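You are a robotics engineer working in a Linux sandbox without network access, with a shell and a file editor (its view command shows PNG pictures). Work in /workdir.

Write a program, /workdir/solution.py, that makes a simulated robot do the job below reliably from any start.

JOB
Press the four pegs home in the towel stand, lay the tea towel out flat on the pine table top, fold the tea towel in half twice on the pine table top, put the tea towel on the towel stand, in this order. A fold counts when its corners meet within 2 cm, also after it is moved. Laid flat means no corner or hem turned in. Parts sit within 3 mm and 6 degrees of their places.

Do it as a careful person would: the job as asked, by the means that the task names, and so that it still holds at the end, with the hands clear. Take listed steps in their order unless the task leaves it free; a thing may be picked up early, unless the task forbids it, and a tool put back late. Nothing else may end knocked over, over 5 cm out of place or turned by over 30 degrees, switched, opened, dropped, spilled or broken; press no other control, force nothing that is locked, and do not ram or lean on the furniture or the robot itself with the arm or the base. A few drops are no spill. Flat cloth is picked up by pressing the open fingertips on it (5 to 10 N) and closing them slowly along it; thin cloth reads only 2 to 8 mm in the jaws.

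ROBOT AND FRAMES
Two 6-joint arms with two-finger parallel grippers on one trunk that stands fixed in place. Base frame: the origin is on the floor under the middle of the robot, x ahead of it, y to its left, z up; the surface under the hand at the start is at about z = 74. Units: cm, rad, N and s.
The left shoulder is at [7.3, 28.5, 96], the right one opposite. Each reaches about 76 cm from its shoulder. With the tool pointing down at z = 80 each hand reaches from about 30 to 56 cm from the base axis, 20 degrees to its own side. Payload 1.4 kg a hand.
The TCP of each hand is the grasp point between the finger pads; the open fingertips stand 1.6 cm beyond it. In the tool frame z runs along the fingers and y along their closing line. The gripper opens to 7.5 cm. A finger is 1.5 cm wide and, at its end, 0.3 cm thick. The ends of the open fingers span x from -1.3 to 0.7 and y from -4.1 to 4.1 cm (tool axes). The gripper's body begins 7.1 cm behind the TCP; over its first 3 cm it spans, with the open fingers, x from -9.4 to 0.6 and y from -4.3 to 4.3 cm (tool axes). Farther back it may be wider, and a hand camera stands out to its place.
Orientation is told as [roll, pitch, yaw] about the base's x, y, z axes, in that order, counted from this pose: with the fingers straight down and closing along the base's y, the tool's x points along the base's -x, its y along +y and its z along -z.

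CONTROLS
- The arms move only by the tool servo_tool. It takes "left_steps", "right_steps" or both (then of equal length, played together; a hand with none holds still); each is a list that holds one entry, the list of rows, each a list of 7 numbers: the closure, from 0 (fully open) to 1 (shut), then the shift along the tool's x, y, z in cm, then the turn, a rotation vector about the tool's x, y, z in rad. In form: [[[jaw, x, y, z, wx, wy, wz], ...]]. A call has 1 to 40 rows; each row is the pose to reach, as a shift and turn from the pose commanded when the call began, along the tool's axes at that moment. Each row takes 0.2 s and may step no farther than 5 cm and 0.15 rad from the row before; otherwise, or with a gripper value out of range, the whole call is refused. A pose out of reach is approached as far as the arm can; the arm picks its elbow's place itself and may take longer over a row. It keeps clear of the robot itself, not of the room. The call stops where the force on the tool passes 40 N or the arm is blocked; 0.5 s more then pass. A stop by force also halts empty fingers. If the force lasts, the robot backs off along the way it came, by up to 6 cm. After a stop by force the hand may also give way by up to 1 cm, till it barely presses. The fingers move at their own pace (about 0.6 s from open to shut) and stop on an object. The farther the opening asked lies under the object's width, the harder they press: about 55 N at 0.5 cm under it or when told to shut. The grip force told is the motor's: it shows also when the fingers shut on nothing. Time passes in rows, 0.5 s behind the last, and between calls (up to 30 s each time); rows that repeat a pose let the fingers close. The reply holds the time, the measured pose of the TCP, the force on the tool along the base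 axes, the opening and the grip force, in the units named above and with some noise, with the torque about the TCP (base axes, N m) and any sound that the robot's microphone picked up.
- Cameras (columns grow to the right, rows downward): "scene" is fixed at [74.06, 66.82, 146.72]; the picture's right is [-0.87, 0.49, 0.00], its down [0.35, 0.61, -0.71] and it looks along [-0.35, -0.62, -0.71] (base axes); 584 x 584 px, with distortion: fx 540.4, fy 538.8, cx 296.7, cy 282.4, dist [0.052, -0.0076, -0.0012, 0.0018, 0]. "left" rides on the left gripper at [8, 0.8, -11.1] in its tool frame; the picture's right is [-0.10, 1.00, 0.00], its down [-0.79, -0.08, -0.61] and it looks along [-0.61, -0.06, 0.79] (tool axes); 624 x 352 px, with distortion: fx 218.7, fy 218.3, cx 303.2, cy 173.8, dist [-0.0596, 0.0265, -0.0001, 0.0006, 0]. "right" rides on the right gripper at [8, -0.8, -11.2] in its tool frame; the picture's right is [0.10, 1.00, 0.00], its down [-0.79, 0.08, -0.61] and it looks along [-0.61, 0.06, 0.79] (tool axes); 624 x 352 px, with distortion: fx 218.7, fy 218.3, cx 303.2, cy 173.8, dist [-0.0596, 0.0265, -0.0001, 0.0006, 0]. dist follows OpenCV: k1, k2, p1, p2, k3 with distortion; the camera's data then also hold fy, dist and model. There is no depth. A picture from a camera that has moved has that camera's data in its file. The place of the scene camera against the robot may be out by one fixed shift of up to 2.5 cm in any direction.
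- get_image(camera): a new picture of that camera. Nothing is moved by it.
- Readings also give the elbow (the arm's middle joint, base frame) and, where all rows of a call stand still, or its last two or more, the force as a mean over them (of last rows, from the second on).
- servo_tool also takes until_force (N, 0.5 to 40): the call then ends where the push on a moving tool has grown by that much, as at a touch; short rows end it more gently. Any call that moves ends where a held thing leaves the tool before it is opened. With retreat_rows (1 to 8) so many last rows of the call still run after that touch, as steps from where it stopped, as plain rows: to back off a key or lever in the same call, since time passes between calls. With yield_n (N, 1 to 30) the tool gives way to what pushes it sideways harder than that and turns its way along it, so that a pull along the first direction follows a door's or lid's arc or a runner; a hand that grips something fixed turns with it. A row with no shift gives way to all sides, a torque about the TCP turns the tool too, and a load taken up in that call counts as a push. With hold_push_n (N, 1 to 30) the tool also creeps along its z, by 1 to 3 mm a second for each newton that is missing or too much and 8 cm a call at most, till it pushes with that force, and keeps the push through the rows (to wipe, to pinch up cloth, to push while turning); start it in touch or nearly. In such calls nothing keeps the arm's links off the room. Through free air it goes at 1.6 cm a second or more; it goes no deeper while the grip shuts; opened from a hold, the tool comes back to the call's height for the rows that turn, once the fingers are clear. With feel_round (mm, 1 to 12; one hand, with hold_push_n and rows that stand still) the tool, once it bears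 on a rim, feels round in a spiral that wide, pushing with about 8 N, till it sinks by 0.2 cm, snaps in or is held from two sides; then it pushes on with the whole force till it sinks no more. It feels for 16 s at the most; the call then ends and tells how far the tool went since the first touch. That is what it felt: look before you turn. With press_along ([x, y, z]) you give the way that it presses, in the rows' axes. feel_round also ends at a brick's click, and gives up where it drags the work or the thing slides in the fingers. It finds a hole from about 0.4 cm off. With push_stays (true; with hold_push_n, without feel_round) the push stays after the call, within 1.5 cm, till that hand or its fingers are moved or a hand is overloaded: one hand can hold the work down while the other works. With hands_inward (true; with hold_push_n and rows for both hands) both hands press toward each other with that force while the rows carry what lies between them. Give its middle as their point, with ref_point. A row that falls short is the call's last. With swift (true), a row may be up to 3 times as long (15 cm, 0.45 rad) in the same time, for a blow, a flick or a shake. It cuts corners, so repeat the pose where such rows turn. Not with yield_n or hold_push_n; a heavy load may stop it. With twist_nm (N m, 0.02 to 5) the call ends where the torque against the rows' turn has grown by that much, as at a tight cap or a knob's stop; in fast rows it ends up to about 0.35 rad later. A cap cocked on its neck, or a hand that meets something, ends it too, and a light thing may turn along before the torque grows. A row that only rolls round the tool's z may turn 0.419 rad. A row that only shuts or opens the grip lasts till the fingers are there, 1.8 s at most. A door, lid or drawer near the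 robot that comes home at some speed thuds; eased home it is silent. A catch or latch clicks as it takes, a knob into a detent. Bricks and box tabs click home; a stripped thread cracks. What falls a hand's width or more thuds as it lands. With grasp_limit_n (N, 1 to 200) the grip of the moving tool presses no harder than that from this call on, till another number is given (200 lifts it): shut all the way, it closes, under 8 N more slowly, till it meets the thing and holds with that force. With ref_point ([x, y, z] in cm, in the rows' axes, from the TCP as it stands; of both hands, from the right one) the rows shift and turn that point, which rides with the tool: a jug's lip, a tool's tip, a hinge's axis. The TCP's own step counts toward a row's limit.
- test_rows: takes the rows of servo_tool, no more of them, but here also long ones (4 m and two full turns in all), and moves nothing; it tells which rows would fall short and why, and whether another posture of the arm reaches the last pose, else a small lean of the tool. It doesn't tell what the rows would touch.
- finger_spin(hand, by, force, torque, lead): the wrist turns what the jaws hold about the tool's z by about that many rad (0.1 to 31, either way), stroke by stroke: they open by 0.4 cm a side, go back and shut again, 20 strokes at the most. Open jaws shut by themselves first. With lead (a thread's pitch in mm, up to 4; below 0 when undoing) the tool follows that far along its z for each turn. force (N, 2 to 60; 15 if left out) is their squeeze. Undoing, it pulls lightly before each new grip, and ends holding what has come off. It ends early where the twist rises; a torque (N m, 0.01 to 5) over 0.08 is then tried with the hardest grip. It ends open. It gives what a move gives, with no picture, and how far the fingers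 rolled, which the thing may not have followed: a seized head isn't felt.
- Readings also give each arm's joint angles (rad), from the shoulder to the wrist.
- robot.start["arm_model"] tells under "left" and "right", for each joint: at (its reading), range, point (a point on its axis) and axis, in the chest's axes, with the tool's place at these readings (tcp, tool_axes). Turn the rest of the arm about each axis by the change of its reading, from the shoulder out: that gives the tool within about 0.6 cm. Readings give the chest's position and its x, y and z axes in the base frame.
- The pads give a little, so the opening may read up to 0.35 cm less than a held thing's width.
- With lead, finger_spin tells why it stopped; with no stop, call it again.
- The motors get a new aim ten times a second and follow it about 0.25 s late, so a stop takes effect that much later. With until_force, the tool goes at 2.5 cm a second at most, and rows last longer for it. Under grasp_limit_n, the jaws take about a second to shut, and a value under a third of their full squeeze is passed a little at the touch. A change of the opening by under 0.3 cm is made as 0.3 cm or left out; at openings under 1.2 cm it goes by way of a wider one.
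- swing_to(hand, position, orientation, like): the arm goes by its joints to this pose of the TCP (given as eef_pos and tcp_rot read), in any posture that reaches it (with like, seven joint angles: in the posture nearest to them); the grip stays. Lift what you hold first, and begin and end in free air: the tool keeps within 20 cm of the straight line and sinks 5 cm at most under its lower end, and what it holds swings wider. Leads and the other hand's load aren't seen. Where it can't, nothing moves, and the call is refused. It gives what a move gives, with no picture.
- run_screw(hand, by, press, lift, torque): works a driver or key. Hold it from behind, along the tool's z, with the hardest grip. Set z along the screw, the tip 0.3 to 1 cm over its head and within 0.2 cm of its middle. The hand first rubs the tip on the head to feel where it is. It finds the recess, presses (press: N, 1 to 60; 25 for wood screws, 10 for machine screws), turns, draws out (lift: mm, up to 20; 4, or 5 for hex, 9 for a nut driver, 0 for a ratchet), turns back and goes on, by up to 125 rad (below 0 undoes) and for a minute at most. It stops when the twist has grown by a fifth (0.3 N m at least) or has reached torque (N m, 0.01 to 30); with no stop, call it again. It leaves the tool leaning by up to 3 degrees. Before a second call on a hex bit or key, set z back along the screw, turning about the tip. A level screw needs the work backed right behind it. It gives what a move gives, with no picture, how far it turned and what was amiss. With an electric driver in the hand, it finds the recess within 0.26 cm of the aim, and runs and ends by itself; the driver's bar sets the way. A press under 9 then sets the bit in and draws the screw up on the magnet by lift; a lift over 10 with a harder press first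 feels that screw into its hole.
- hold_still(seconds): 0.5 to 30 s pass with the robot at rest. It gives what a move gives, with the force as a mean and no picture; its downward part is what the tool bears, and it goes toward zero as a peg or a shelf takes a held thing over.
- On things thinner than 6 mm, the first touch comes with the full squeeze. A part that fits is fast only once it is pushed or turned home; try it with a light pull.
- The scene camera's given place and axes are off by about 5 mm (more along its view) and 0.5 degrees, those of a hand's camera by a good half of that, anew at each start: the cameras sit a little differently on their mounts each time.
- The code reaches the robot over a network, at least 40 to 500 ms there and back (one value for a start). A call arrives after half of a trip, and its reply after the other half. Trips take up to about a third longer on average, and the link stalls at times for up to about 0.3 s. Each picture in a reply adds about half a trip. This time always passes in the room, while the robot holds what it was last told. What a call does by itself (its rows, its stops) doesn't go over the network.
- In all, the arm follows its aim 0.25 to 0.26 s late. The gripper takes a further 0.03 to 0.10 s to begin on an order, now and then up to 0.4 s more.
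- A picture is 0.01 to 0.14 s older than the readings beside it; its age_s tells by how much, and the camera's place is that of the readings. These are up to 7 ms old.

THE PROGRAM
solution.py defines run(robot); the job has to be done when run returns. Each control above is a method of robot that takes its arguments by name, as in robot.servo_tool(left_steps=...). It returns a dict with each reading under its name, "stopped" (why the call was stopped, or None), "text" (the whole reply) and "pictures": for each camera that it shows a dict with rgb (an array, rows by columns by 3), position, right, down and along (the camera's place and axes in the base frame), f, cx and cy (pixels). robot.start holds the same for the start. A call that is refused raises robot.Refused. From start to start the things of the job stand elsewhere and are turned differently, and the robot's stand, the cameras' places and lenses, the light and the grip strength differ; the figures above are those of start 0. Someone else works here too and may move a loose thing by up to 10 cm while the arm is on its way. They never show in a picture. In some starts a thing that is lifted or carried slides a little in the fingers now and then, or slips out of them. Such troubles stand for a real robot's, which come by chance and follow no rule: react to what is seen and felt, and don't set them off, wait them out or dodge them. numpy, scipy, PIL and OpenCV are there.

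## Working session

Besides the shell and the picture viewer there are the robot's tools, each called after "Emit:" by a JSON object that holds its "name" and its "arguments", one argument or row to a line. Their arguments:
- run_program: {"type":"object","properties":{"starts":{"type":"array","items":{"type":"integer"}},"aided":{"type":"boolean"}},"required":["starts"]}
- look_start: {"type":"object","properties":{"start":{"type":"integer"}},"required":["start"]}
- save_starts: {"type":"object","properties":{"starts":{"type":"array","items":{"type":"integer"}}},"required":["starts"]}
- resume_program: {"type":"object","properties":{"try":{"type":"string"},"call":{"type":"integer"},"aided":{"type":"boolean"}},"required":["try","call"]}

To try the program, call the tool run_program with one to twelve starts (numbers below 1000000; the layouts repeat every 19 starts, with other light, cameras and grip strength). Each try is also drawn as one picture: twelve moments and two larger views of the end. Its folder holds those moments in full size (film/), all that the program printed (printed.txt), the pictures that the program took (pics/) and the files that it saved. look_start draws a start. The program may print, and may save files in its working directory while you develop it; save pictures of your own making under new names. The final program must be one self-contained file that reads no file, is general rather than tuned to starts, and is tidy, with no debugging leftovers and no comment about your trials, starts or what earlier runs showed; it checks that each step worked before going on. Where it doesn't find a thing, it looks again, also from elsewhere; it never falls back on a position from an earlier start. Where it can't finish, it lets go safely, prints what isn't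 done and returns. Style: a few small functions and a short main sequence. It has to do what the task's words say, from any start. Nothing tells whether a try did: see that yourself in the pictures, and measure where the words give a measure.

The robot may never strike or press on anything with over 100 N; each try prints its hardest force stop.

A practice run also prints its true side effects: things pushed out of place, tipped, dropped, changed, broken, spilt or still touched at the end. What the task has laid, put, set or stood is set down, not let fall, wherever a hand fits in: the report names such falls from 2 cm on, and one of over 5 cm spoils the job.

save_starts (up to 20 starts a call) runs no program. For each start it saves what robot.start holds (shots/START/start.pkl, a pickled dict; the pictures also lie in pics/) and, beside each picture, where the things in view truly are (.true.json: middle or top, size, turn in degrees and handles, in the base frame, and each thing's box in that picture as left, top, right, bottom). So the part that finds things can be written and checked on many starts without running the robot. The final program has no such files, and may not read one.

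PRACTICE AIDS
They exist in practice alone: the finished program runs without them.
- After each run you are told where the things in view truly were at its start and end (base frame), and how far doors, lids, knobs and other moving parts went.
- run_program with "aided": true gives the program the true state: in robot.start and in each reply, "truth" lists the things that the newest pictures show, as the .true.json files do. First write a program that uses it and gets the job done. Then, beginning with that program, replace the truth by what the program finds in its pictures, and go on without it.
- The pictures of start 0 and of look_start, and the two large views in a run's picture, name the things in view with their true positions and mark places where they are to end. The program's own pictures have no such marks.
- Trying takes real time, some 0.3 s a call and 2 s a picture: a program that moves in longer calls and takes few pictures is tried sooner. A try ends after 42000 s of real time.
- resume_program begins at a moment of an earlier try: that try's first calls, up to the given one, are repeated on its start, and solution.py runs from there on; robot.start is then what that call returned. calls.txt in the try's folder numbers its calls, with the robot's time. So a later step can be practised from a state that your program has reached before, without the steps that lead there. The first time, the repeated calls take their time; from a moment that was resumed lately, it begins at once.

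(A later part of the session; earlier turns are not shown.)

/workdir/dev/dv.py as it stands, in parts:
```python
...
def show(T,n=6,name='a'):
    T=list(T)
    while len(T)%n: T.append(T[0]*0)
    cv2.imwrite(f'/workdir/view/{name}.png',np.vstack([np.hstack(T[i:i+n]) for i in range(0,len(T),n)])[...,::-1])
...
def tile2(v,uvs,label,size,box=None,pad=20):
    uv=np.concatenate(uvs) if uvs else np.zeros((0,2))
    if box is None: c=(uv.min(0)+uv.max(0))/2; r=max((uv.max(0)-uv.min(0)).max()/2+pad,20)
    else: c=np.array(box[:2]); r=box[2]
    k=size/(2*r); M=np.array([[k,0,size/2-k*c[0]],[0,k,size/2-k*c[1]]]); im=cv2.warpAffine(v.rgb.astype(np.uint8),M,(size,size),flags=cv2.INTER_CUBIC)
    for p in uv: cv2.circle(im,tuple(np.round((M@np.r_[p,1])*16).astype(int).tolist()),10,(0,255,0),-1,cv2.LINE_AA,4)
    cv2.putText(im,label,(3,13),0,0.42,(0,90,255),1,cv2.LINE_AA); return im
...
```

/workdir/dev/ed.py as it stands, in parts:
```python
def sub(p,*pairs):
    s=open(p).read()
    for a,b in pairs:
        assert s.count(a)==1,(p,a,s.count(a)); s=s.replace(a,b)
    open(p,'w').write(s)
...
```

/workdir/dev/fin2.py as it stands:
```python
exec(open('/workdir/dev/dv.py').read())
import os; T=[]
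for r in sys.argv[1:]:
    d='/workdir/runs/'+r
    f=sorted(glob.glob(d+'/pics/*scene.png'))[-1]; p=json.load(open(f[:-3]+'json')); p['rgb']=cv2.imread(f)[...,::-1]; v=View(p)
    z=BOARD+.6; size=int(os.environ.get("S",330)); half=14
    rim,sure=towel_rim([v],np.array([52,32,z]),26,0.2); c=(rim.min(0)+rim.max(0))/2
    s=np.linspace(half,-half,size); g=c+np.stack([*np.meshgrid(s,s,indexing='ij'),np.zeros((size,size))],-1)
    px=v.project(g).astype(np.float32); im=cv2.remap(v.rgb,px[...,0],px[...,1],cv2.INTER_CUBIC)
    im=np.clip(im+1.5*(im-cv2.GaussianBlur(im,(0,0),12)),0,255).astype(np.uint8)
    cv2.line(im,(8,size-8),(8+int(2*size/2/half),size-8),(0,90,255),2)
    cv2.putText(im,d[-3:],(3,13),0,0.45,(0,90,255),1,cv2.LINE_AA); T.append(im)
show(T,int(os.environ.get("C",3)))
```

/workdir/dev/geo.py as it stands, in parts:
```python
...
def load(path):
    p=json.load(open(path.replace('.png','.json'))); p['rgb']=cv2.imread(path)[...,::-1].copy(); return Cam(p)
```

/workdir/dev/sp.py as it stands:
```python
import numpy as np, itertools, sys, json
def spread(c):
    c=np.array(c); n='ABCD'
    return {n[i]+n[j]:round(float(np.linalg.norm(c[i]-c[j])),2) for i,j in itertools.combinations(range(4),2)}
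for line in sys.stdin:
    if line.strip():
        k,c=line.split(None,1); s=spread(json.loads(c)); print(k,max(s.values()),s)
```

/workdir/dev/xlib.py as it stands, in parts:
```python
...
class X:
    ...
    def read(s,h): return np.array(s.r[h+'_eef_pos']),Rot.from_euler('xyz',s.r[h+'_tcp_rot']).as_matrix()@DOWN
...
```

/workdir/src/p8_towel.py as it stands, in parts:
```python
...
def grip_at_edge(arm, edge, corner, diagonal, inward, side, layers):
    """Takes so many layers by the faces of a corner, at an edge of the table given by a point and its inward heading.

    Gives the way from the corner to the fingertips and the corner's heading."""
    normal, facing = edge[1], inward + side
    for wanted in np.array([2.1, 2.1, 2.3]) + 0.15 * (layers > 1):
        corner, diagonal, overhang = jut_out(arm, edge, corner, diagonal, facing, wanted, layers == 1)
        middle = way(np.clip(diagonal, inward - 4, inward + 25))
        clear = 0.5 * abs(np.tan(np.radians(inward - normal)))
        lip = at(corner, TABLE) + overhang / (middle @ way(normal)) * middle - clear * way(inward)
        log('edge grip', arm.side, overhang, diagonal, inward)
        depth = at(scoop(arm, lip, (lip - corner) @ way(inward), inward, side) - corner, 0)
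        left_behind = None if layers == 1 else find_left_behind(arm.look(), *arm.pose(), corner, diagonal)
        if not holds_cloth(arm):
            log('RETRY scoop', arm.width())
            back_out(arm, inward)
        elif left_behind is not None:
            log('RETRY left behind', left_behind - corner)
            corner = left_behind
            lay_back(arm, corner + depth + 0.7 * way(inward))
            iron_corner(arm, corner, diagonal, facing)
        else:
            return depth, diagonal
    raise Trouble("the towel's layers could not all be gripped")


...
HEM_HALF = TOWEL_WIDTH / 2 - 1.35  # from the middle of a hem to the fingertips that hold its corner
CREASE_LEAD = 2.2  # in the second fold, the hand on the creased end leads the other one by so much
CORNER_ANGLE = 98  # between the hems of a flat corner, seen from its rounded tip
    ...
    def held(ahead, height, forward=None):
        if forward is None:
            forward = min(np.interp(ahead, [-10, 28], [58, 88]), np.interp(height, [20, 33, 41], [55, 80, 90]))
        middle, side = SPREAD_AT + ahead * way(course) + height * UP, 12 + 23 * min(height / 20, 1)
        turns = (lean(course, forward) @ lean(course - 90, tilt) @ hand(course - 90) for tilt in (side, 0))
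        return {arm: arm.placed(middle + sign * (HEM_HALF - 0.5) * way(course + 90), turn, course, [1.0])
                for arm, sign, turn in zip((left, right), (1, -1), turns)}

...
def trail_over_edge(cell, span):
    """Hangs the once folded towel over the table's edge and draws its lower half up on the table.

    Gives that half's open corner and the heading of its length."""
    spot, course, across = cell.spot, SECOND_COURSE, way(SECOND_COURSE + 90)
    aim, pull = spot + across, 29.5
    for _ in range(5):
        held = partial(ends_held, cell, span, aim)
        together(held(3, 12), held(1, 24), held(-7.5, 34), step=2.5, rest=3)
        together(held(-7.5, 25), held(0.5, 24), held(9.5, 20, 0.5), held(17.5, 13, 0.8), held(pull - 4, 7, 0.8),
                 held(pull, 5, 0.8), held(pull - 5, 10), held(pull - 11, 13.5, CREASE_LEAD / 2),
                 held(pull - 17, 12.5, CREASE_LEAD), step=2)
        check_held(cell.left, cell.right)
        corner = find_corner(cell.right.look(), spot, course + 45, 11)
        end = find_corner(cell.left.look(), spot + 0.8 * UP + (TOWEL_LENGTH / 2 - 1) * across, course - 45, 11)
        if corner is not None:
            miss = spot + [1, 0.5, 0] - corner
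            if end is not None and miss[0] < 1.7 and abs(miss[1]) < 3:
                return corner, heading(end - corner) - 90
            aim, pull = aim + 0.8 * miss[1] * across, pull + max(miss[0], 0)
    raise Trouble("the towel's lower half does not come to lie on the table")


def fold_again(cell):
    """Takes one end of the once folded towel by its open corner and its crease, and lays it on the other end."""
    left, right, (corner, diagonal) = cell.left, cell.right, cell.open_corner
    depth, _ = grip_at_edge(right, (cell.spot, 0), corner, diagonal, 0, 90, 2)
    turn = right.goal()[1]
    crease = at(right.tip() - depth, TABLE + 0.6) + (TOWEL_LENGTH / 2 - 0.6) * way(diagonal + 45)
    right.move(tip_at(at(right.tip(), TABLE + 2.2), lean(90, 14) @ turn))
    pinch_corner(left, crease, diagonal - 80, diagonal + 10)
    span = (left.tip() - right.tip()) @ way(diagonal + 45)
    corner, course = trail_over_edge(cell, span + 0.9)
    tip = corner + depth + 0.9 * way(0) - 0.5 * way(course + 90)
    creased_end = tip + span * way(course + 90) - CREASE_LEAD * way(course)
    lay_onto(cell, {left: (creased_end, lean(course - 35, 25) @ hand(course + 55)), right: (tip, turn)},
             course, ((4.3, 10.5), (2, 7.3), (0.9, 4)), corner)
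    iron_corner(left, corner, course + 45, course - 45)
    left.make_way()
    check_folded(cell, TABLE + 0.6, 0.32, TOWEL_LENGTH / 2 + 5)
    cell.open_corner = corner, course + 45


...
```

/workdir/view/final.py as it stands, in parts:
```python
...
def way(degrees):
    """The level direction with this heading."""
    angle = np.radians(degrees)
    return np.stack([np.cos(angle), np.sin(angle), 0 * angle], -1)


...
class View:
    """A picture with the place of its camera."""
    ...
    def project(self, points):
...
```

Emit:
{"name": "run_program", "arguments": {
  "starts": [259,260,261,262,263,264,265,266,267,268,269,270]
}}

```text
start 259: the program ran to its end; ended at 825 s after 574 calls; force stops 0; side effects: none; picture: runs/131_start259/film.png
truly, at the start (base frame, cm): towel stand middle [51.6, 34.6, 74.8], turned -71.0 degrees; pine peg middle [36.3, -24.1, 77.4], turned -87.0 degrees; pine peg middle [36.5, -29.3, 77.4], turned -87.0 degrees; pine peg middle [36.7, -34.5, 77.4], turned -87.0 degrees; pine peg middle [37.0, -39.7, 77.4], turned -87.0 degrees; tea towel middle [58.4, -30.1, 75.2], its own corners [[44.1, -16.2, 74.1], [46.0, -40.5, 74.1], [71.2, -42.8, 74.1], [70.9, -19.5, 74.1]], 48% lying open; pine table top top [69.5, 40.0, 74.0], turned -90.0 degrees; towel stand top [51.6, 34.6, 75.7], turned -71.0 degrees; peg tray middle [36.6, -31.9, 74.6], turned -87.0 degrees
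truly, at the end (base frame, cm): towel stand middle [51.6, 34.6, 74.8], turned -71.0 degrees; pine peg middle [36.1, 42.2, 77.5], turned 6.0 degrees; pine peg middle [59.3, 50.1, 77.5], turned 10.0 degrees; pine peg middle [67.1, 26.9, 77.5], turned 4.0 degrees; pine peg middle [43.9, 19.1, 77.5], turned -2.0 degrees; tea towel middle [54.0, 34.8, 76.4], its own corners [[43.3, 28.2, 76.1], [44.7, 27.5, 75.8], [44.4, 27.1, 76.3], [43.3, 29.5, 75.9]], 27% lying open; pine table top top [69.5, 40.0, 74.0], turned -90.0 degrees; towel stand top [51.6, 34.6, 75.7], turned -71.0 degrees; peg tray middle [36.6, -31.9, 74.6], turned -87.0 degrees

start 260: the program ran to its end; ended at 817 s after 549 calls; force stops 0; side effects: none; picture: runs/131_start260/film.png
truly, at the start (base frame, cm): towel stand middle [51.1, 26.8, 74.8], turned -111.0 degrees; pine peg middle [37.1, -19.8, 77.4], turned -92.0 degrees; pine peg middle [36.9, -25.0, 77.4], turned -92.0 degrees; pine peg middle [36.7, -30.2, 77.4], turned -92.0 degrees; pine peg middle [36.5, -35.4, 77.4], turned -92.0 degrees; tea towel middle [58.4, -30.1, 75.2], its own corners [[44.1, -16.2, 74.1], [46.0, -40.5, 74.1], [71.2, -42.8, 74.1], [70.9, -19.5, 74.1]], 48% lying open; pine table top top [69.5, 40.0, 74.0], turned -90.0 degrees; towel stand top [51.1, 26.8, 75.7], turned -111.0 degrees; peg tray middle [36.8, -27.6, 74.6], turned -92.0 degrees
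truly, at the end (base frame, cm): towel stand middle [50.8, 27.0, 74.8], turned -111.0 degrees; pine peg middle [35.1, 19.9, 77.5], turned -47.0 degrees; pine peg middle [66.6, 34.0, 77.5], turned -10.0 degrees; pine peg middle [43.7, 42.7, 77.5], turned 7.0 degrees; pine peg middle [57.9, 11.2, 77.5], turned -19.0 degrees; tea towel middle [50.6, 28.3, 76.4], its own corners [[38.4, 25.8, 76.3], [38.8, 25.8, 75.8], [38.4, 26.8, 76.0], [38.8, 26.4, 76.1]], 27% lying open; pine table top top [69.5, 40.0, 74.0], turned -90.0 degrees; towel stand top [50.8, 27.0, 75.7], turned -111.0 degrees; peg tray middle [36.8, -27.6, 74.6], turned -92.0 degrees

start 261: the program ran to its end; ended at 804 s after 564 calls; force stops 0; side effects: none; picture: runs/131_start261/film.png
truly, at the start (base frame, cm): towel stand middle [52.2, 27.8, 74.8], turned -106.0 degrees; pine peg middle [36.8, -23.6, 77.4], turned -91.0 degrees; pine peg middle [36.7, -28.8, 77.4], turned -91.0 degrees; pine peg middle [36.6, -34.0, 77.4], turned -91.0 degrees; pine peg middle [36.5, -39.2, 77.4], turned -91.0 degrees; tea towel middle [58.4, -30.1, 75.2], its own corners [[44.1, -16.2, 74.1], [46.0, -40.5, 74.1], [71.2, -42.8, 74.1], [70.9, -19.5, 74.1]], 48% lying open; pine table top top [69.5, 40.0, 74.0], turned -90.0 degrees; towel stand top [52.2, 27.8, 75.7], turned -106.0 degrees; peg tray middle [36.6, -31.4, 74.6], turned -91.0 degrees
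truly, at the end (base frame, cm): towel stand middle [52.0, 27.8, 74.8], turned -106.0 degrees; pine peg middle [67.1, 36.2, 77.5], turned -14.0 degrees; pine peg middle [43.5, 42.9, 77.5], turned 7.0 degrees; pine peg middle [60.3, 12.7, 77.5], turned -19.0 degrees; pine peg middle [36.9, 19.4, 77.5], turned -10.0 degrees; tea towel middle [53.5, 27.3, 76.4], its own corners [[41.0, 26.3, 76.2], [42.0, 25.7, 75.8], [41.5, 26.1, 75.9], [41.3, 26.7, 76.1]], 26% lying open; pine table top top [69.5, 40.0, 74.0], turned -90.0 degrees; towel stand top [52.0, 27.8, 75.7], turned -106.0 degrees; peg tray middle [36.6, -31.4, 74.6], turned -91.0 degrees

start 262: the program ran to its end; ended at 805 s after 548 calls; force stops 0; side effects: none; picture: runs/131_start262/film.png
truly, at the start (base frame, cm): towel stand middle [51.7, 41.1, 74.8], turned -104.0 degrees; pine peg middle [36.8, -19.1, 77.4], turned -89.0 degrees; pine peg middle [36.9, -24.3, 77.4], turned -89.0 degrees; pine peg middle [36.9, -29.5, 77.4], turned -89.0 degrees; pine peg middle [37.0, -34.7, 77.4], turned -89.0 degrees; tea towel middle [58.4, -30.1, 75.2], its own corners [[44.1, -16.2, 74.1], [46.0, -40.5, 74.1], [71.2, -42.8, 74.1], [70.9, -19.5, 74.1]], 48% lying open; pine table top top [69.5, 40.0, 74.0], turned -90.0 degrees; towel stand top [51.7, 41.1, 75.7], turned -104.0 degrees; peg tray middle [36.9, -26.9, 74.6], turned -89.0 degrees
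truly, at the end (base frame, cm): towel stand middle [51.3, 40.9, 74.8], turned -104.0 degrees; pine peg middle [60.2, 26.2, 77.5], turned -31.0 degrees; pine peg middle [66.2, 49.9, 77.5], turned 2.0 degrees; pine peg middle [42.4, 55.7, 77.5], turned 25.0 degrees; pine peg middle [36.5, 32.0, 77.5], turned 12.0 degrees; tea towel middle [52.1, 40.2, 76.2], its own corners [[40.7, 35.3, 76.3], [42.1, 34.1, 75.8], [41.6, 34.3, 75.9], [40.4, 35.4, 76.1]], 27% lying open; pine table top top [69.5, 40.0, 74.0], turned -90.0 degrees; towel stand top [51.3, 40.9, 75.7], turned -104.0 degrees; peg tray middle [36.9, -26.9, 74.6], turned -89.0 degrees

start 263: the program ran to its end; ended at 860 s after 607 calls; force stops 0; side effects: none; picture: runs/131_start263/film.png
truly, at the start (base frame, cm): towel stand middle [49.5, 39.2, 74.8], turned -81.0 degrees; pine peg middle [36.6, -23.7, 77.4], turned -91.0 degrees; pine peg middle [36.5, -28.9, 77.4], turned -91.0 degrees; pine peg middle [36.4, -34.1, 77.4], turned -91.0 degrees; pine peg middle [36.3, -39.3, 77.4], turned -91.0 degrees; tea towel middle [58.4, -30.1, 75.2], its own corners [[44.1, -16.2, 74.1], [46.0, -40.5, 74.1], [71.2, -42.8, 74.1], [70.9, -19.5, 74.1]], 48% lying open; pine table top top [69.5, 40.0, 74.0], turned -90.0 degrees; towel stand top [49.5, 39.2, 75.7], turned -81.0 degrees; peg tray middle [36.4, -31.5, 74.6], turned -91.0 degrees
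truly, at the end (base frame, cm): towel stand middle [49.3, 39.0, 74.8], turned -82.0 degrees; pine peg middle [59.6, 52.9, 77.5], turned 3.0 degrees; pine peg middle [35.4, 49.4, 77.5], turned 21.0 degrees; pine peg middle [63.1, 28.7, 77.5], turned 1.0 degrees; pine peg middle [38.9, 25.2, 77.5], turned 6.0 degrees; tea towel middle [50.8, 37.7, 76.4], its own corners [[39.5, 33.8, 76.3], [40.0, 34.9, 75.8], [39.3, 33.4, 75.8], [38.9, 33.7, 75.9]], 26% lying open; pine table top top [69.5, 40.0, 74.0], turned -90.0 degrees; towel stand top [49.3, 39.0, 75.7], turned -82.0 degrees; peg tray middle [36.4, -31.5, 74.6], turned -91.0 degrees

start 264: the program ran to its end; ended at 755 s after 522 calls; force stops 0; side effects: none; picture: runs/131_start264/film.png
truly, at the start (base frame, cm): towel stand middle [49.2, 34.2, 74.8], turned -74.0 degrees; pine peg middle [37.0, -23.4, 77.4], turned -89.0 degrees; pine peg middle [37.1, -28.6, 77.4], turned -89.0 degrees; pine peg middle [37.1, -33.8, 77.4], turned -89.0 degrees; pine peg middle [37.2, -39.0, 77.4], turned -89.0 degrees; tea towel middle [58.4, -30.1, 75.2], its own corners [[44.1, -16.2, 74.1], [46.0, -40.5, 74.1], [71.2, -42.8, 74.1], [70.9, -19.5, 74.1]], 48% lying open; pine table top top [69.5, 40.0, 74.0], turned -90.0 degrees; towel stand top [49.2, 34.2, 75.7], turned -74.0 degrees; peg tray middle [37.1, -31.2, 74.6], turned -89.0 degrees
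truly, at the end (base frame, cm): towel stand middle [49.1, 34.2, 74.8], turned -74.0 degrees; pine peg middle [57.6, 49.3, 77.5], turned 5.0 degrees; pine peg middle [34.1, 42.6, 77.5], turned 14.0 degrees; pine peg middle [64.2, 25.8, 77.5], turned 5.0 degrees; pine peg middle [40.7, 19.1, 77.6], turned -3.0 degrees; tea towel middle [49.9, 34.9, 76.5], its own corners [[39.9, 28.4, 76.6], [40.3, 29.5, 75.8], [39.5, 28.1, 75.8], [39.2, 27.9, 76.0]], 26% lying open; pine table top top [69.5, 40.0, 74.0], turned -90.0 degrees; towel stand top [49.1, 34.2, 75.7], turned -74.0 degrees; peg tray middle [37.1, -31.2, 74.6], turned -89.0 degrees

start 265: the program ran to its end; ended at 1067 s after 642 calls; force stops 0; side effects: none; picture: runs/131_start265/film.png
truly, at the start (base frame, cm): towel stand middle [51.1, 36.0, 74.8], turned -68.0 degrees; pine peg middle [37.5, -20.9, 77.4], turned -89.0 degrees; pine peg middle [37.6, -26.1, 77.4], turned -89.0 degrees; pine peg middle [37.7, -31.3, 77.4], turned -89.0 degrees; pine peg middle [37.8, -36.5, 77.4], turned -89.0 degrees; tea towel middle [58.4, -30.1, 75.2], its own corners [[44.1, -16.2, 74.1], [46.0, -40.5, 74.1], [71.2, -42.8, 74.1], [70.9, -19.5, 74.1]], 48% lying open; pine table top top [69.5, 40.0, 74.0], turned -90.0 degrees; towel stand top [51.1, 36.0, 75.7], turned -68.0 degrees; peg tray middle [37.7, -28.7, 74.6], turned -89.0 degrees
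truly, at the end (base frame, cm): towel stand middle [51.1, 35.9, 74.8], turned -68.0 degrees; pine peg middle [67.0, 29.3, 77.5], turned -19.0 degrees; pine peg middle [57.8, 51.9, 77.5], turned 8.0 degrees; pine peg middle [35.2, 42.6, 77.5], turned 22.0 degrees; pine peg middle [44.4, 20.0, 77.5], turned -3.0 degrees; tea towel middle [52.8, 35.7, 76.3], its own corners [[42.5, 28.5, 76.2], [43.6, 28.9, 75.8], [42.9, 29.1, 76.0], [42.0, 28.9, 76.2]], 27% lying open; pine table top top [69.5, 40.0, 74.0], turned -90.0 degrees; towel stand top [51.1, 35.9, 75.7], turned -68.0 degrees; peg tray middle [37.7, -28.8, 74.6], turned -89.0 degrees

start 266: the program ran to its end; ended at 835 s after 570 calls; force stops 0; side effects: none; picture: runs/131_start266/film.png
truly, at the start (base frame, cm): towel stand middle [47.8, 27.0, 74.8], turned -93.0 degrees; pine peg middle [35.9, -19.9, 77.4], turned -88.0 degrees; pine peg middle [36.2, -25.0, 77.4], turned -88.0 degrees; pine peg middle [36.4, -30.2, 77.4], turned -88.0 degrees; pine peg middle [36.6, -35.4, 77.4], turned -88.0 degrees; tea towel middle [58.4, -30.1, 75.2], its own corners [[44.1, -16.2, 74.1], [46.0, -40.5, 74.1], [71.2, -42.8, 74.1], [70.9, -19.5, 74.1]], 48% lying open; pine table top top [69.5, 40.0, 74.0], turned -90.0 degrees; towel stand top [47.8, 27.0, 75.7], turned -93.0 degrees; peg tray middle [36.3, -27.6, 74.6], turned -88.0 degrees
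truly, at the end (base frame, cm): towel stand middle [47.8, 27.1, 74.8], turned -93.0 degrees; pine peg middle [59.3, 14.2, 77.5], turned -39.0 degrees; pine peg middle [60.7, 38.5, 77.5], turned -6.0 degrees; pine peg middle [36.3, 40.0, 77.5], turned 16.0 degrees; pine peg middle [34.8, 15.7, 77.5], turned -19.0 degrees; tea towel middle [49.2, 28.2, 76.4], its own corners [[37.1, 24.6, 76.3], [37.0, 25.0, 75.8], [37.4, 25.8, 76.0], [37.5, 25.8, 76.1]], 26% lying open; pine table top top [69.5, 40.0, 74.0], turned -90.0 degrees; towel stand top [47.8, 27.1, 75.7], turned -93.0 degrees; peg tray middle [36.3, -27.7, 74.6], turned -88.0 degrees

start 267: the program ran to its end; ended at 886 s after 546 calls; force stops 0; side effects: none; picture: runs/131_start267/film.png
truly, at the start (base frame, cm): towel stand middle [51.6, 34.0, 74.8], turned -111.0 degrees; pine peg middle [37.6, -23.8, 77.4], turned -94.0 degrees; pine peg middle [37.2, -29.0, 77.4], turned -94.0 degrees; pine peg middle [36.9, -34.2, 77.4], turned -94.0 degrees; pine peg middle [36.5, -39.4, 77.4], turned -94.0 degrees; tea towel middle [58.4, -30.1, 75.2], its own corners [[44.1, -16.2, 74.1], [46.0, -40.5, 74.1], [71.2, -42.8, 74.1], [70.9, -19.5, 74.1]], 48% lying open; pine table top top [69.5, 40.0, 74.0], turned -90.0 degrees; towel stand top [51.6, 34.0, 75.7], turned -111.0 degrees; peg tray middle [37.1, -31.6, 74.6], turned -94.0 degrees
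truly, at the end (base frame, cm): towel stand middle [51.4, 34.0, 74.8], turned -111.0 degrees; pine peg middle [67.2, 41.0, 77.5], turned -6.0 degrees; pine peg middle [44.4, 49.7, 77.5], turned 13.0 degrees; pine peg middle [35.6, 27.0, 77.5], turned -7.0 degrees; pine peg middle [58.4, 18.2, 77.5], turned -4.0 degrees; tea towel middle [51.4, 33.9, 76.5], its own corners [[39.2, 30.6, 76.1], [40.7, 30.4, 75.8], [40.0, 30.7, 75.9], [39.3, 31.0, 76.0]], 26% lying open; pine table top top [69.5, 40.0, 74.0], turned -90.0 degrees; towel stand top [51.4, 34.0, 75.7], turned -111.0 degrees; peg tray middle [37.1, -31.6, 74.6], turned -94.0 degrees

start 268: the program ran to its end; ended at 781 s after 551 calls; force stops 0; side effects: none; picture: runs/131_start268/film.png
truly, at the start (base frame, cm): towel stand middle [49.7, 41.4, 74.8], turned -82.0 degrees; pine peg middle [37.3, -19.6, 77.4], turned -95.0 degrees; pine peg middle [36.9, -24.8, 77.4], turned -95.0 degrees; pine peg middle [36.5, -30.0, 77.4], turned -95.0 degrees; pine peg middle [36.0, -35.2, 77.4], turned -95.0 degrees; tea towel middle [58.4, -30.1, 75.2], its own corners [[44.1, -16.2, 74.1], [46.0, -40.5, 74.1], [71.2, -42.8, 74.1], [70.9, -19.5, 74.1]], 48% lying open; pine table top top [69.5, 40.0, 74.0], turned -90.0 degrees; towel stand top [49.7, 41.4, 75.7], turned -82.0 degrees; peg tray middle [36.7, -27.4, 74.6], turned -95.0 degrees
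truly, at the end (base frame, cm): towel stand middle [49.6, 41.4, 74.8], turned -82.0 degrees; pine peg middle [35.9, 51.8, 77.5], turned 7.0 degrees; pine peg middle [60.1, 55.1, 77.5], turned 4.0 degrees; pine peg middle [63.4, 30.9, 77.5], turned -12.0 degrees; pine peg middle [39.2, 27.7, 77.5], turned -6.0 degrees; tea towel middle [51.4, 42.4, 76.7], its own corners [[40.1, 37.8, 76.5], [40.6, 38.5, 75.8], [40.6, 38.5, 76.0], [40.3, 38.7, 76.1]], 24% lying open; pine table top top [69.5, 40.0, 74.0], turned -90.0 degrees; towel stand top [49.6, 41.4, 75.7], turned -82.0 degrees; peg tray middle [36.7, -27.4, 74.6], turned -94.0 degrees

start 269: the program ran to its end; ended at 1073 s after 672 calls; force stops 0; side effects: none; picture: runs/131_start269/film.png
truly, at the start (base frame, cm): towel stand middle [51.1, 34.1, 74.8], turned -65.0 degrees; pine peg middle [35.9, -23.4, 77.4], turned -89.0 degrees; pine peg middle [36.0, -28.6, 77.4], turned -89.0 degrees; pine peg middle [36.1, -33.8, 77.4], turned -89.0 degrees; pine peg middle [36.2, -39.0, 77.4], turned -89.0 degrees; tea towel middle [58.4, -30.1, 75.2], its own corners [[44.1, -16.2, 74.1], [46.0, -40.5, 74.1], [71.2, -42.8, 74.1], [70.9, -19.5, 74.1]], 48% lying open; pine table top top [69.5, 40.0, 74.0], turned -90.0 degrees; towel stand top [51.1, 34.1, 75.7], turned -65.0 degrees; peg tray middle [36.0, -31.2, 74.6], turned -89.0 degrees
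truly, at the end (base frame, cm): towel stand middle [51.0, 34.1, 74.8], turned -65.0 degrees; pine peg middle [34.8, 40.1, 77.5], turned 2.0 degrees; pine peg middle [57.0, 50.3, 77.5], turned 9.0 degrees; pine peg middle [67.3, 28.1, 77.5], turned 0.0 degrees; pine peg middle [45.1, 17.9, 77.5], turned -2.0 degrees; tea towel middle [39.1, 2.9, 74.6], its own corners [[27.6, -2.3, 74.2], [28.9, -2.7, 74.1], [28.9, -2.8, 74.3], [30.3, -2.9, 74.4]], 27% lying open; pine table top top [69.5, 40.0, 74.0], turned -90.0 degrees; towel stand top [51.0, 34.1, 75.7], turned -65.0 degrees; peg tray middle [36.0, -31.2, 74.6], turned -89.0 degrees
Stopped because the towel's layers could not all be gripped. Not done: put it on the stand.

start 270: the program ran to its end; ended at 894 s after 581 calls; force stops 0; side effects: none; picture: runs/131_start270/film.png
truly, at the start (base frame, cm): towel stand middle [52.1, 24.2, 74.8], turned -116.0 degrees; pine peg middle [36.4, -20.9, 77.4], turned -86.0 degrees; pine peg middle [36.8, -26.1, 77.4], turned -86.0 degrees; pine peg middle [37.2, -31.3, 77.4], turned -86.0 degrees; pine peg middle [37.5, -36.5, 77.4], turned -86.0 degrees; tea towel middle [58.4, -30.1, 75.2], its own corners [[44.1, -16.2, 74.1], [46.0, -40.5, 74.1], [71.2, -42.8, 74.1], [70.9, -19.5, 74.1]], 48% lying open; pine table top top [69.5, 40.0, 74.0], turned -90.0 degrees; towel stand top [52.1, 24.2, 75.7], turned -116.0 degrees; peg tray middle [37.0, -28.7, 74.6], turned -86.0 degrees
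truly, at the end (base frame, cm): towel stand middle [52.0, 24.3, 74.8], turned -116.0 degrees; pine peg middle [35.6, 18.8, 77.5], turned -41.0 degrees; pine peg middle [46.5, 40.7, 77.5], turned 1.0 degrees; pine peg middle [68.3, 29.8, 77.5], turned -1.0 degrees; pine peg middle [57.5, 7.9, 77.5], turned -13.0 degrees; tea towel middle [52.8, 24.3, 76.3], its own corners [[40.2, 24.3, 76.3], [40.7, 24.0, 75.8], [40.8, 24.1, 76.0], [40.7, 25.3, 75.9]], 26% lying open; pine table top top [69.5, 40.0, 74.0], turned -90.0 degrees; towel stand top [52.0, 24.3, 75.7], turned -116.0 degrees; peg tray middle [37.0, -28.7, 74.6], turned -86.0 degrees
```

```bash
cd /workdir; python3 dev/sp.py <<'E'
259 [[43.3, 28.2, 76.1], [44.7, 27.5, 75.8], [44.4, 27.1, 76.3], [43.3, 29.5, 75.9]]
260 [[38.4, 25.8, 76.3], [38.8, 25.8, 75.8], [38.4, 26.8, 76.0], [38.8, 26.4, 76.1]]
261 [[41.0, 26.3, 76.2], [42.0, 25.7, 75.8], [41.5, 26.1, 75.9], [41.3, 26.7, 76.1]]
262 [[40.7, 35.3, 76.3], [42.1, 34.1, 75.8], [41.6, 34.3, 75.9], [40.4, 35.4, 76.1]]
263 [[39.5, 33.8, 76.3], [40.0, 34.9, 75.8], [39.3, 33.4, 75.8], [38.9, 33.7, 75.9]]
264 [[39.9, 28.4, 76.6], [40.3, 29.5, 75.8], [39.5, 28.1, 75.8], [39.2, 27.9, 76.0]]
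265 [[42.5, 28.5, 76.2], [43.6, 28.9, 75.8], [42.9, 29.1, 76.0], [42.0, 28.9, 76.2]]
266 [[37.1, 24.6, 76.3], [37.0, 25.0, 75.8], [37.4, 25.8, 76.0], [37.5, 25.8, 76.1]]
267 [[39.2, 30.6, 76.1], [40.7, 30.4, 75.8], [40.0, 30.7, 75.9], [39.3, 31.0, 76.0]]
268 [[40.1, 37.8, 76.5], [40.6, 38.5, 75.8], [40.6, 38.5, 76.0], [40.3, 38.7, 76.1]]
269 [[27.6, -2.3, 74.2], [28.9, -2.7, 74.1], [28.9, -2.8, 74.3], [30.3, -2.9, 74.4]]
270 [[40.2, 24.3, 76.3], [40.7, 24.0, 75.8], [40.8, 24.1, 76.0], [40.7, 25.3, 75.9]]
E
python3 dev/ad.py 130 | cut -c1-3,96-; S=190 C=6 python3 dev/fin2.py $(cd runs; ls -d 131_start* | grep -v 269)
```

```text
259 2.67 {'AB': 1.59, 'AC': 1.57, 'AD': 1.32, 'BC': 0.71, 'BD': 2.44, 'CD': 2.67}
260 1.1 {'AB': 0.64, 'AC': 1.04, 'AD': 0.75, 'BC': 1.1, 'BD': 0.67, 'CD': 0.57}
261 1.26 {'AB': 1.23, 'AC': 0.62, 'AD': 0.51, 'BC': 0.65, 'BD': 1.26, 'CD': 0.66}
262 2.16 {'AB': 1.91, 'AC': 1.4, 'AD': 0.37, 'BC': 0.55, 'BD': 2.16, 'CD': 1.64}
263 1.66 {'AB': 1.31, 'AC': 0.67, 'AD': 0.73, 'BC': 1.66, 'BD': 1.63, 'CD': 0.51}
264 1.95 {'AB': 1.42, 'AC': 0.94, 'AD': 1.05, 'BC': 1.61, 'BD': 1.95, 'CD': 0.41}
265 1.65 {'AB': 1.24, 'AC': 0.75, 'AD': 0.64, 'BC': 0.75, 'BD': 1.65, 'CD': 0.94}
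266 1.28 {'AB': 0.65, 'AC': 1.27, 'AD': 1.28, 'BC': 0.92, 'BD': 0.99, 'CD': 0.14}
267 1.54 {'AB': 1.54, 'AC': 0.83, 'AD': 0.42, 'BC': 0.77, 'BD': 1.54, 'CD': 0.77}
268 1.11 {'AB': 1.11, 'AC': 0.99, 'AD': 1.0, 'BC': 0.2, 'BD': 0.47, 'CD': 0.37}
269 2.77 {'AB': 1.36, 'AC': 1.4, 'AD': 2.77, 'BC': 0.22, 'BD': 1.45, 'CD': 1.41}
270 1.3 {'AB': 0.77, 'AC': 0.7, 'AD': 1.19, 'BC': 0.24, 'BD': 1.3, 'CD': 1.21}
D-Aed | stack jaws | end      C-B: fold1 | f2 | ironed | end    AD-BC: f2 | ironed | end
247.1   #  0.5 -0.8 | -1.1 -0.2 | -1.1 -0.2 | -1.1 -0.3   #  0.1  0.0 |  0.0 -0.0 |  0.0 -0.0 |
248.4   #  0.5 -0.7 | -0.3 -0.3 | -0.3 -0.3 | -0.3 -0.3   # -0.3 -0.4 | -0.4 -0.4 | -0.5 -1.2 |
250.4   #  0.2 -0.5 | -0.5  0.2 | -0.5  0.3 | -0.5  0.2   # -0.3 -0.4 | -0.7 -0.2 | -0.5 -0.5 |
253.7   #  0.1 -0.9 | -0.3 -0.1 | -0.3 -0.1 | -1.1 -1.4   #  0.7  0.1 |  0.6  0.0 | -0.1 -0.6 |
254.3   #  0.2 -0.9 | -0.2  0.1 | -0.2  0.1 | -0.1 -0.3   # -0.3 -0.4 | -0.5 -0.3 | -0.2 -0.7 |
255.4   #  0.3 -0.3 | -0.3  0.2 | -0.4  0.2 | -0.2  0.2   #  0.9 -0.3 |  0.9 -0.3 |  0.9  0.0 |
256.0   #  0.3 -1.4 | -0.8 -0.1 | -0.8 -0.1 | -0.6 -0.4   # -0.2 -0.3 | -0.6 -0.1 | -0.4 -0.5 |
257.2   # -0.2 -1.7 |  0.2 -1.5 |  0.2 -1.5 |  0.3 -1.5   #  0.7 -0.4 |  0.6 -0.5 |  0.7 -0.8 |
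258.4   #  0.3 -0.1 | -0.3  0.4 | -0.3  0.3 | -0.5  0.2   # -0.5  0.4 | -0.8  0.6 | -1.2 -0.0 |
```

View /workdir/view/a.png

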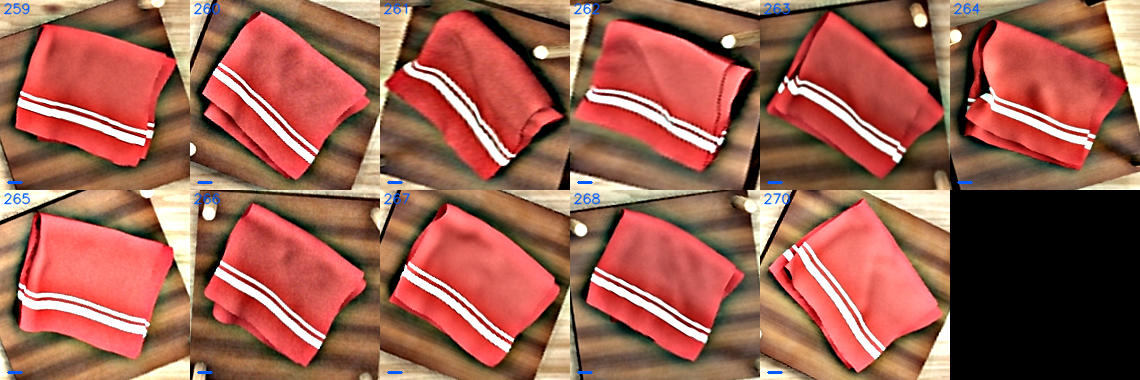

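```bash
cd /workdir; python3 - <<'E'
exec(open('/workdir/dev/dv.py').read())
d='/workdir/runs/131_start269'; F=sorted(glob.glob(d+'/pics/*.png')); S=[i for i,f in enumerate(F) if 'scene' in f]
print([F[i][-13:-10] for i in S[-5:]],[f.split('/')[-1][:5] for f in F[S[-3]:]])
T=[]
for f in F[S[-3]+1:]:
    if 'scene' in f: continue
    p=json.load(open(f[:-3]+'json')); p['rgb']=cv2.imread(f)[...,::-1]; v=View(p)
    uv=v.project(np.array([30.5,-4.5,74.4])); r=abs(v.focal[0]*6/((np.array([30.5,-4.5,74.4])-v.eye)@v.axes[2]))
    T.append(tile2(v,[],f.split('/')[-1][:5],150,(*uv,r)))
show(T[-24:],8)
E
```

```text
['362', '367', '498', '564', '565'] ['498_s', '501_r', '510_r', '524_r', '529_l', '538_r', '540_l', '543_r', '556_l', '564_s', '565_s', '568_l', '576_l', '585_l', '598_l', '608_l', '617_l', '625_l', '634_l', '650_l', '660_l', '670_l', '678_l', '686_l', '698_l', '709_l']
```

View /workdir/view/a.png

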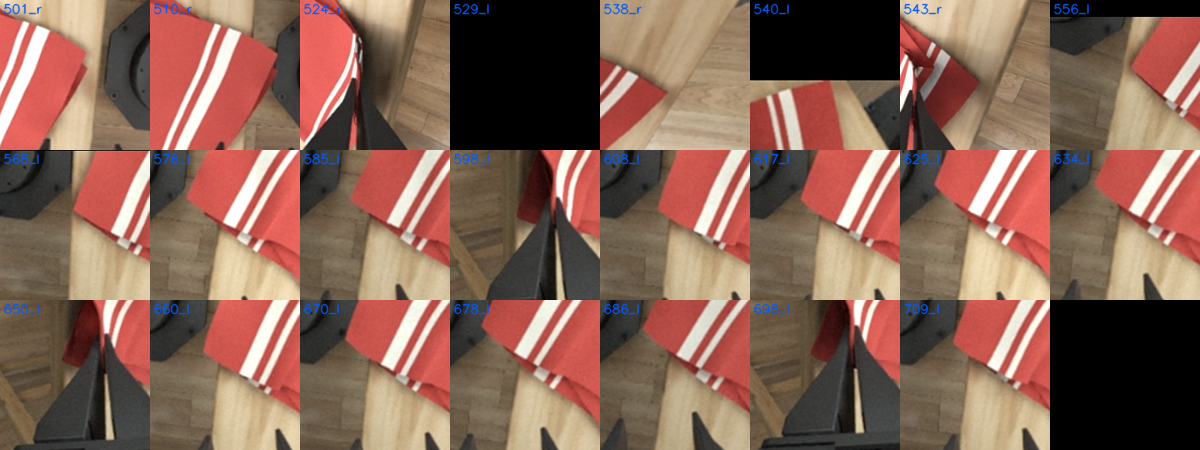

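```bash
cd /workdir; python3 - <<'E'
exec(open('dev/ed.py').read())
p='src/p8_towel.py'
sub(p,
("""held(pull, 5, 0.8), held(pull - 5, 10), held(pull - 11, 13.5, CREASE_LEAD / 2),
                 held(pull - 17, 12.5, CREASE_LEAD), step=2)""",
 """held(pull, 5, 0.8), held(pull - 5, 10), held(pull - 11, 13.5, 1.1), held(pull - 17, 12.5, 2.2), step=2)"""),
("CREASE_LEAD = 2.2 ","CREASE_LEAD = 2.9 "),
("tip = corner + depth + 0.9 * way(0) - 0.5 * way(course + 90)","tip = corner + depth + 1.7 * way(0) - 0.6 * way(course + 90)"),
("np.array([2.1, 2.1, 2.3])","np.array([2.1, 2.1, 2.3, 2.5])"))
E
python3 dev/final.py; cp view/final.py solution.py; python3 -m py_compile solution.py; cp -r src src_132; diff src_131/p8_towel.py src/p8_towel.py | grep '^>'
```

```text
big find_miss 30
big shake_out 26
1538 lines ['log(']
>     for wanted in np.array([2.1, 2.1, 2.3, 2.5]) + 0.15 * (layers > 1):
> CREASE_LEAD = 2.9  # in the second fold, the hand on the creased end leads the other one by so much
>                  held(pull, 5, 0.8), held(pull - 5, 10), held(pull - 11, 13.5, 1.1), held(pull - 17, 12.5, 2.2), step=2)
>     tip = corner + depth + 1.7 * way(0) - 0.6 * way(course + 90)
```

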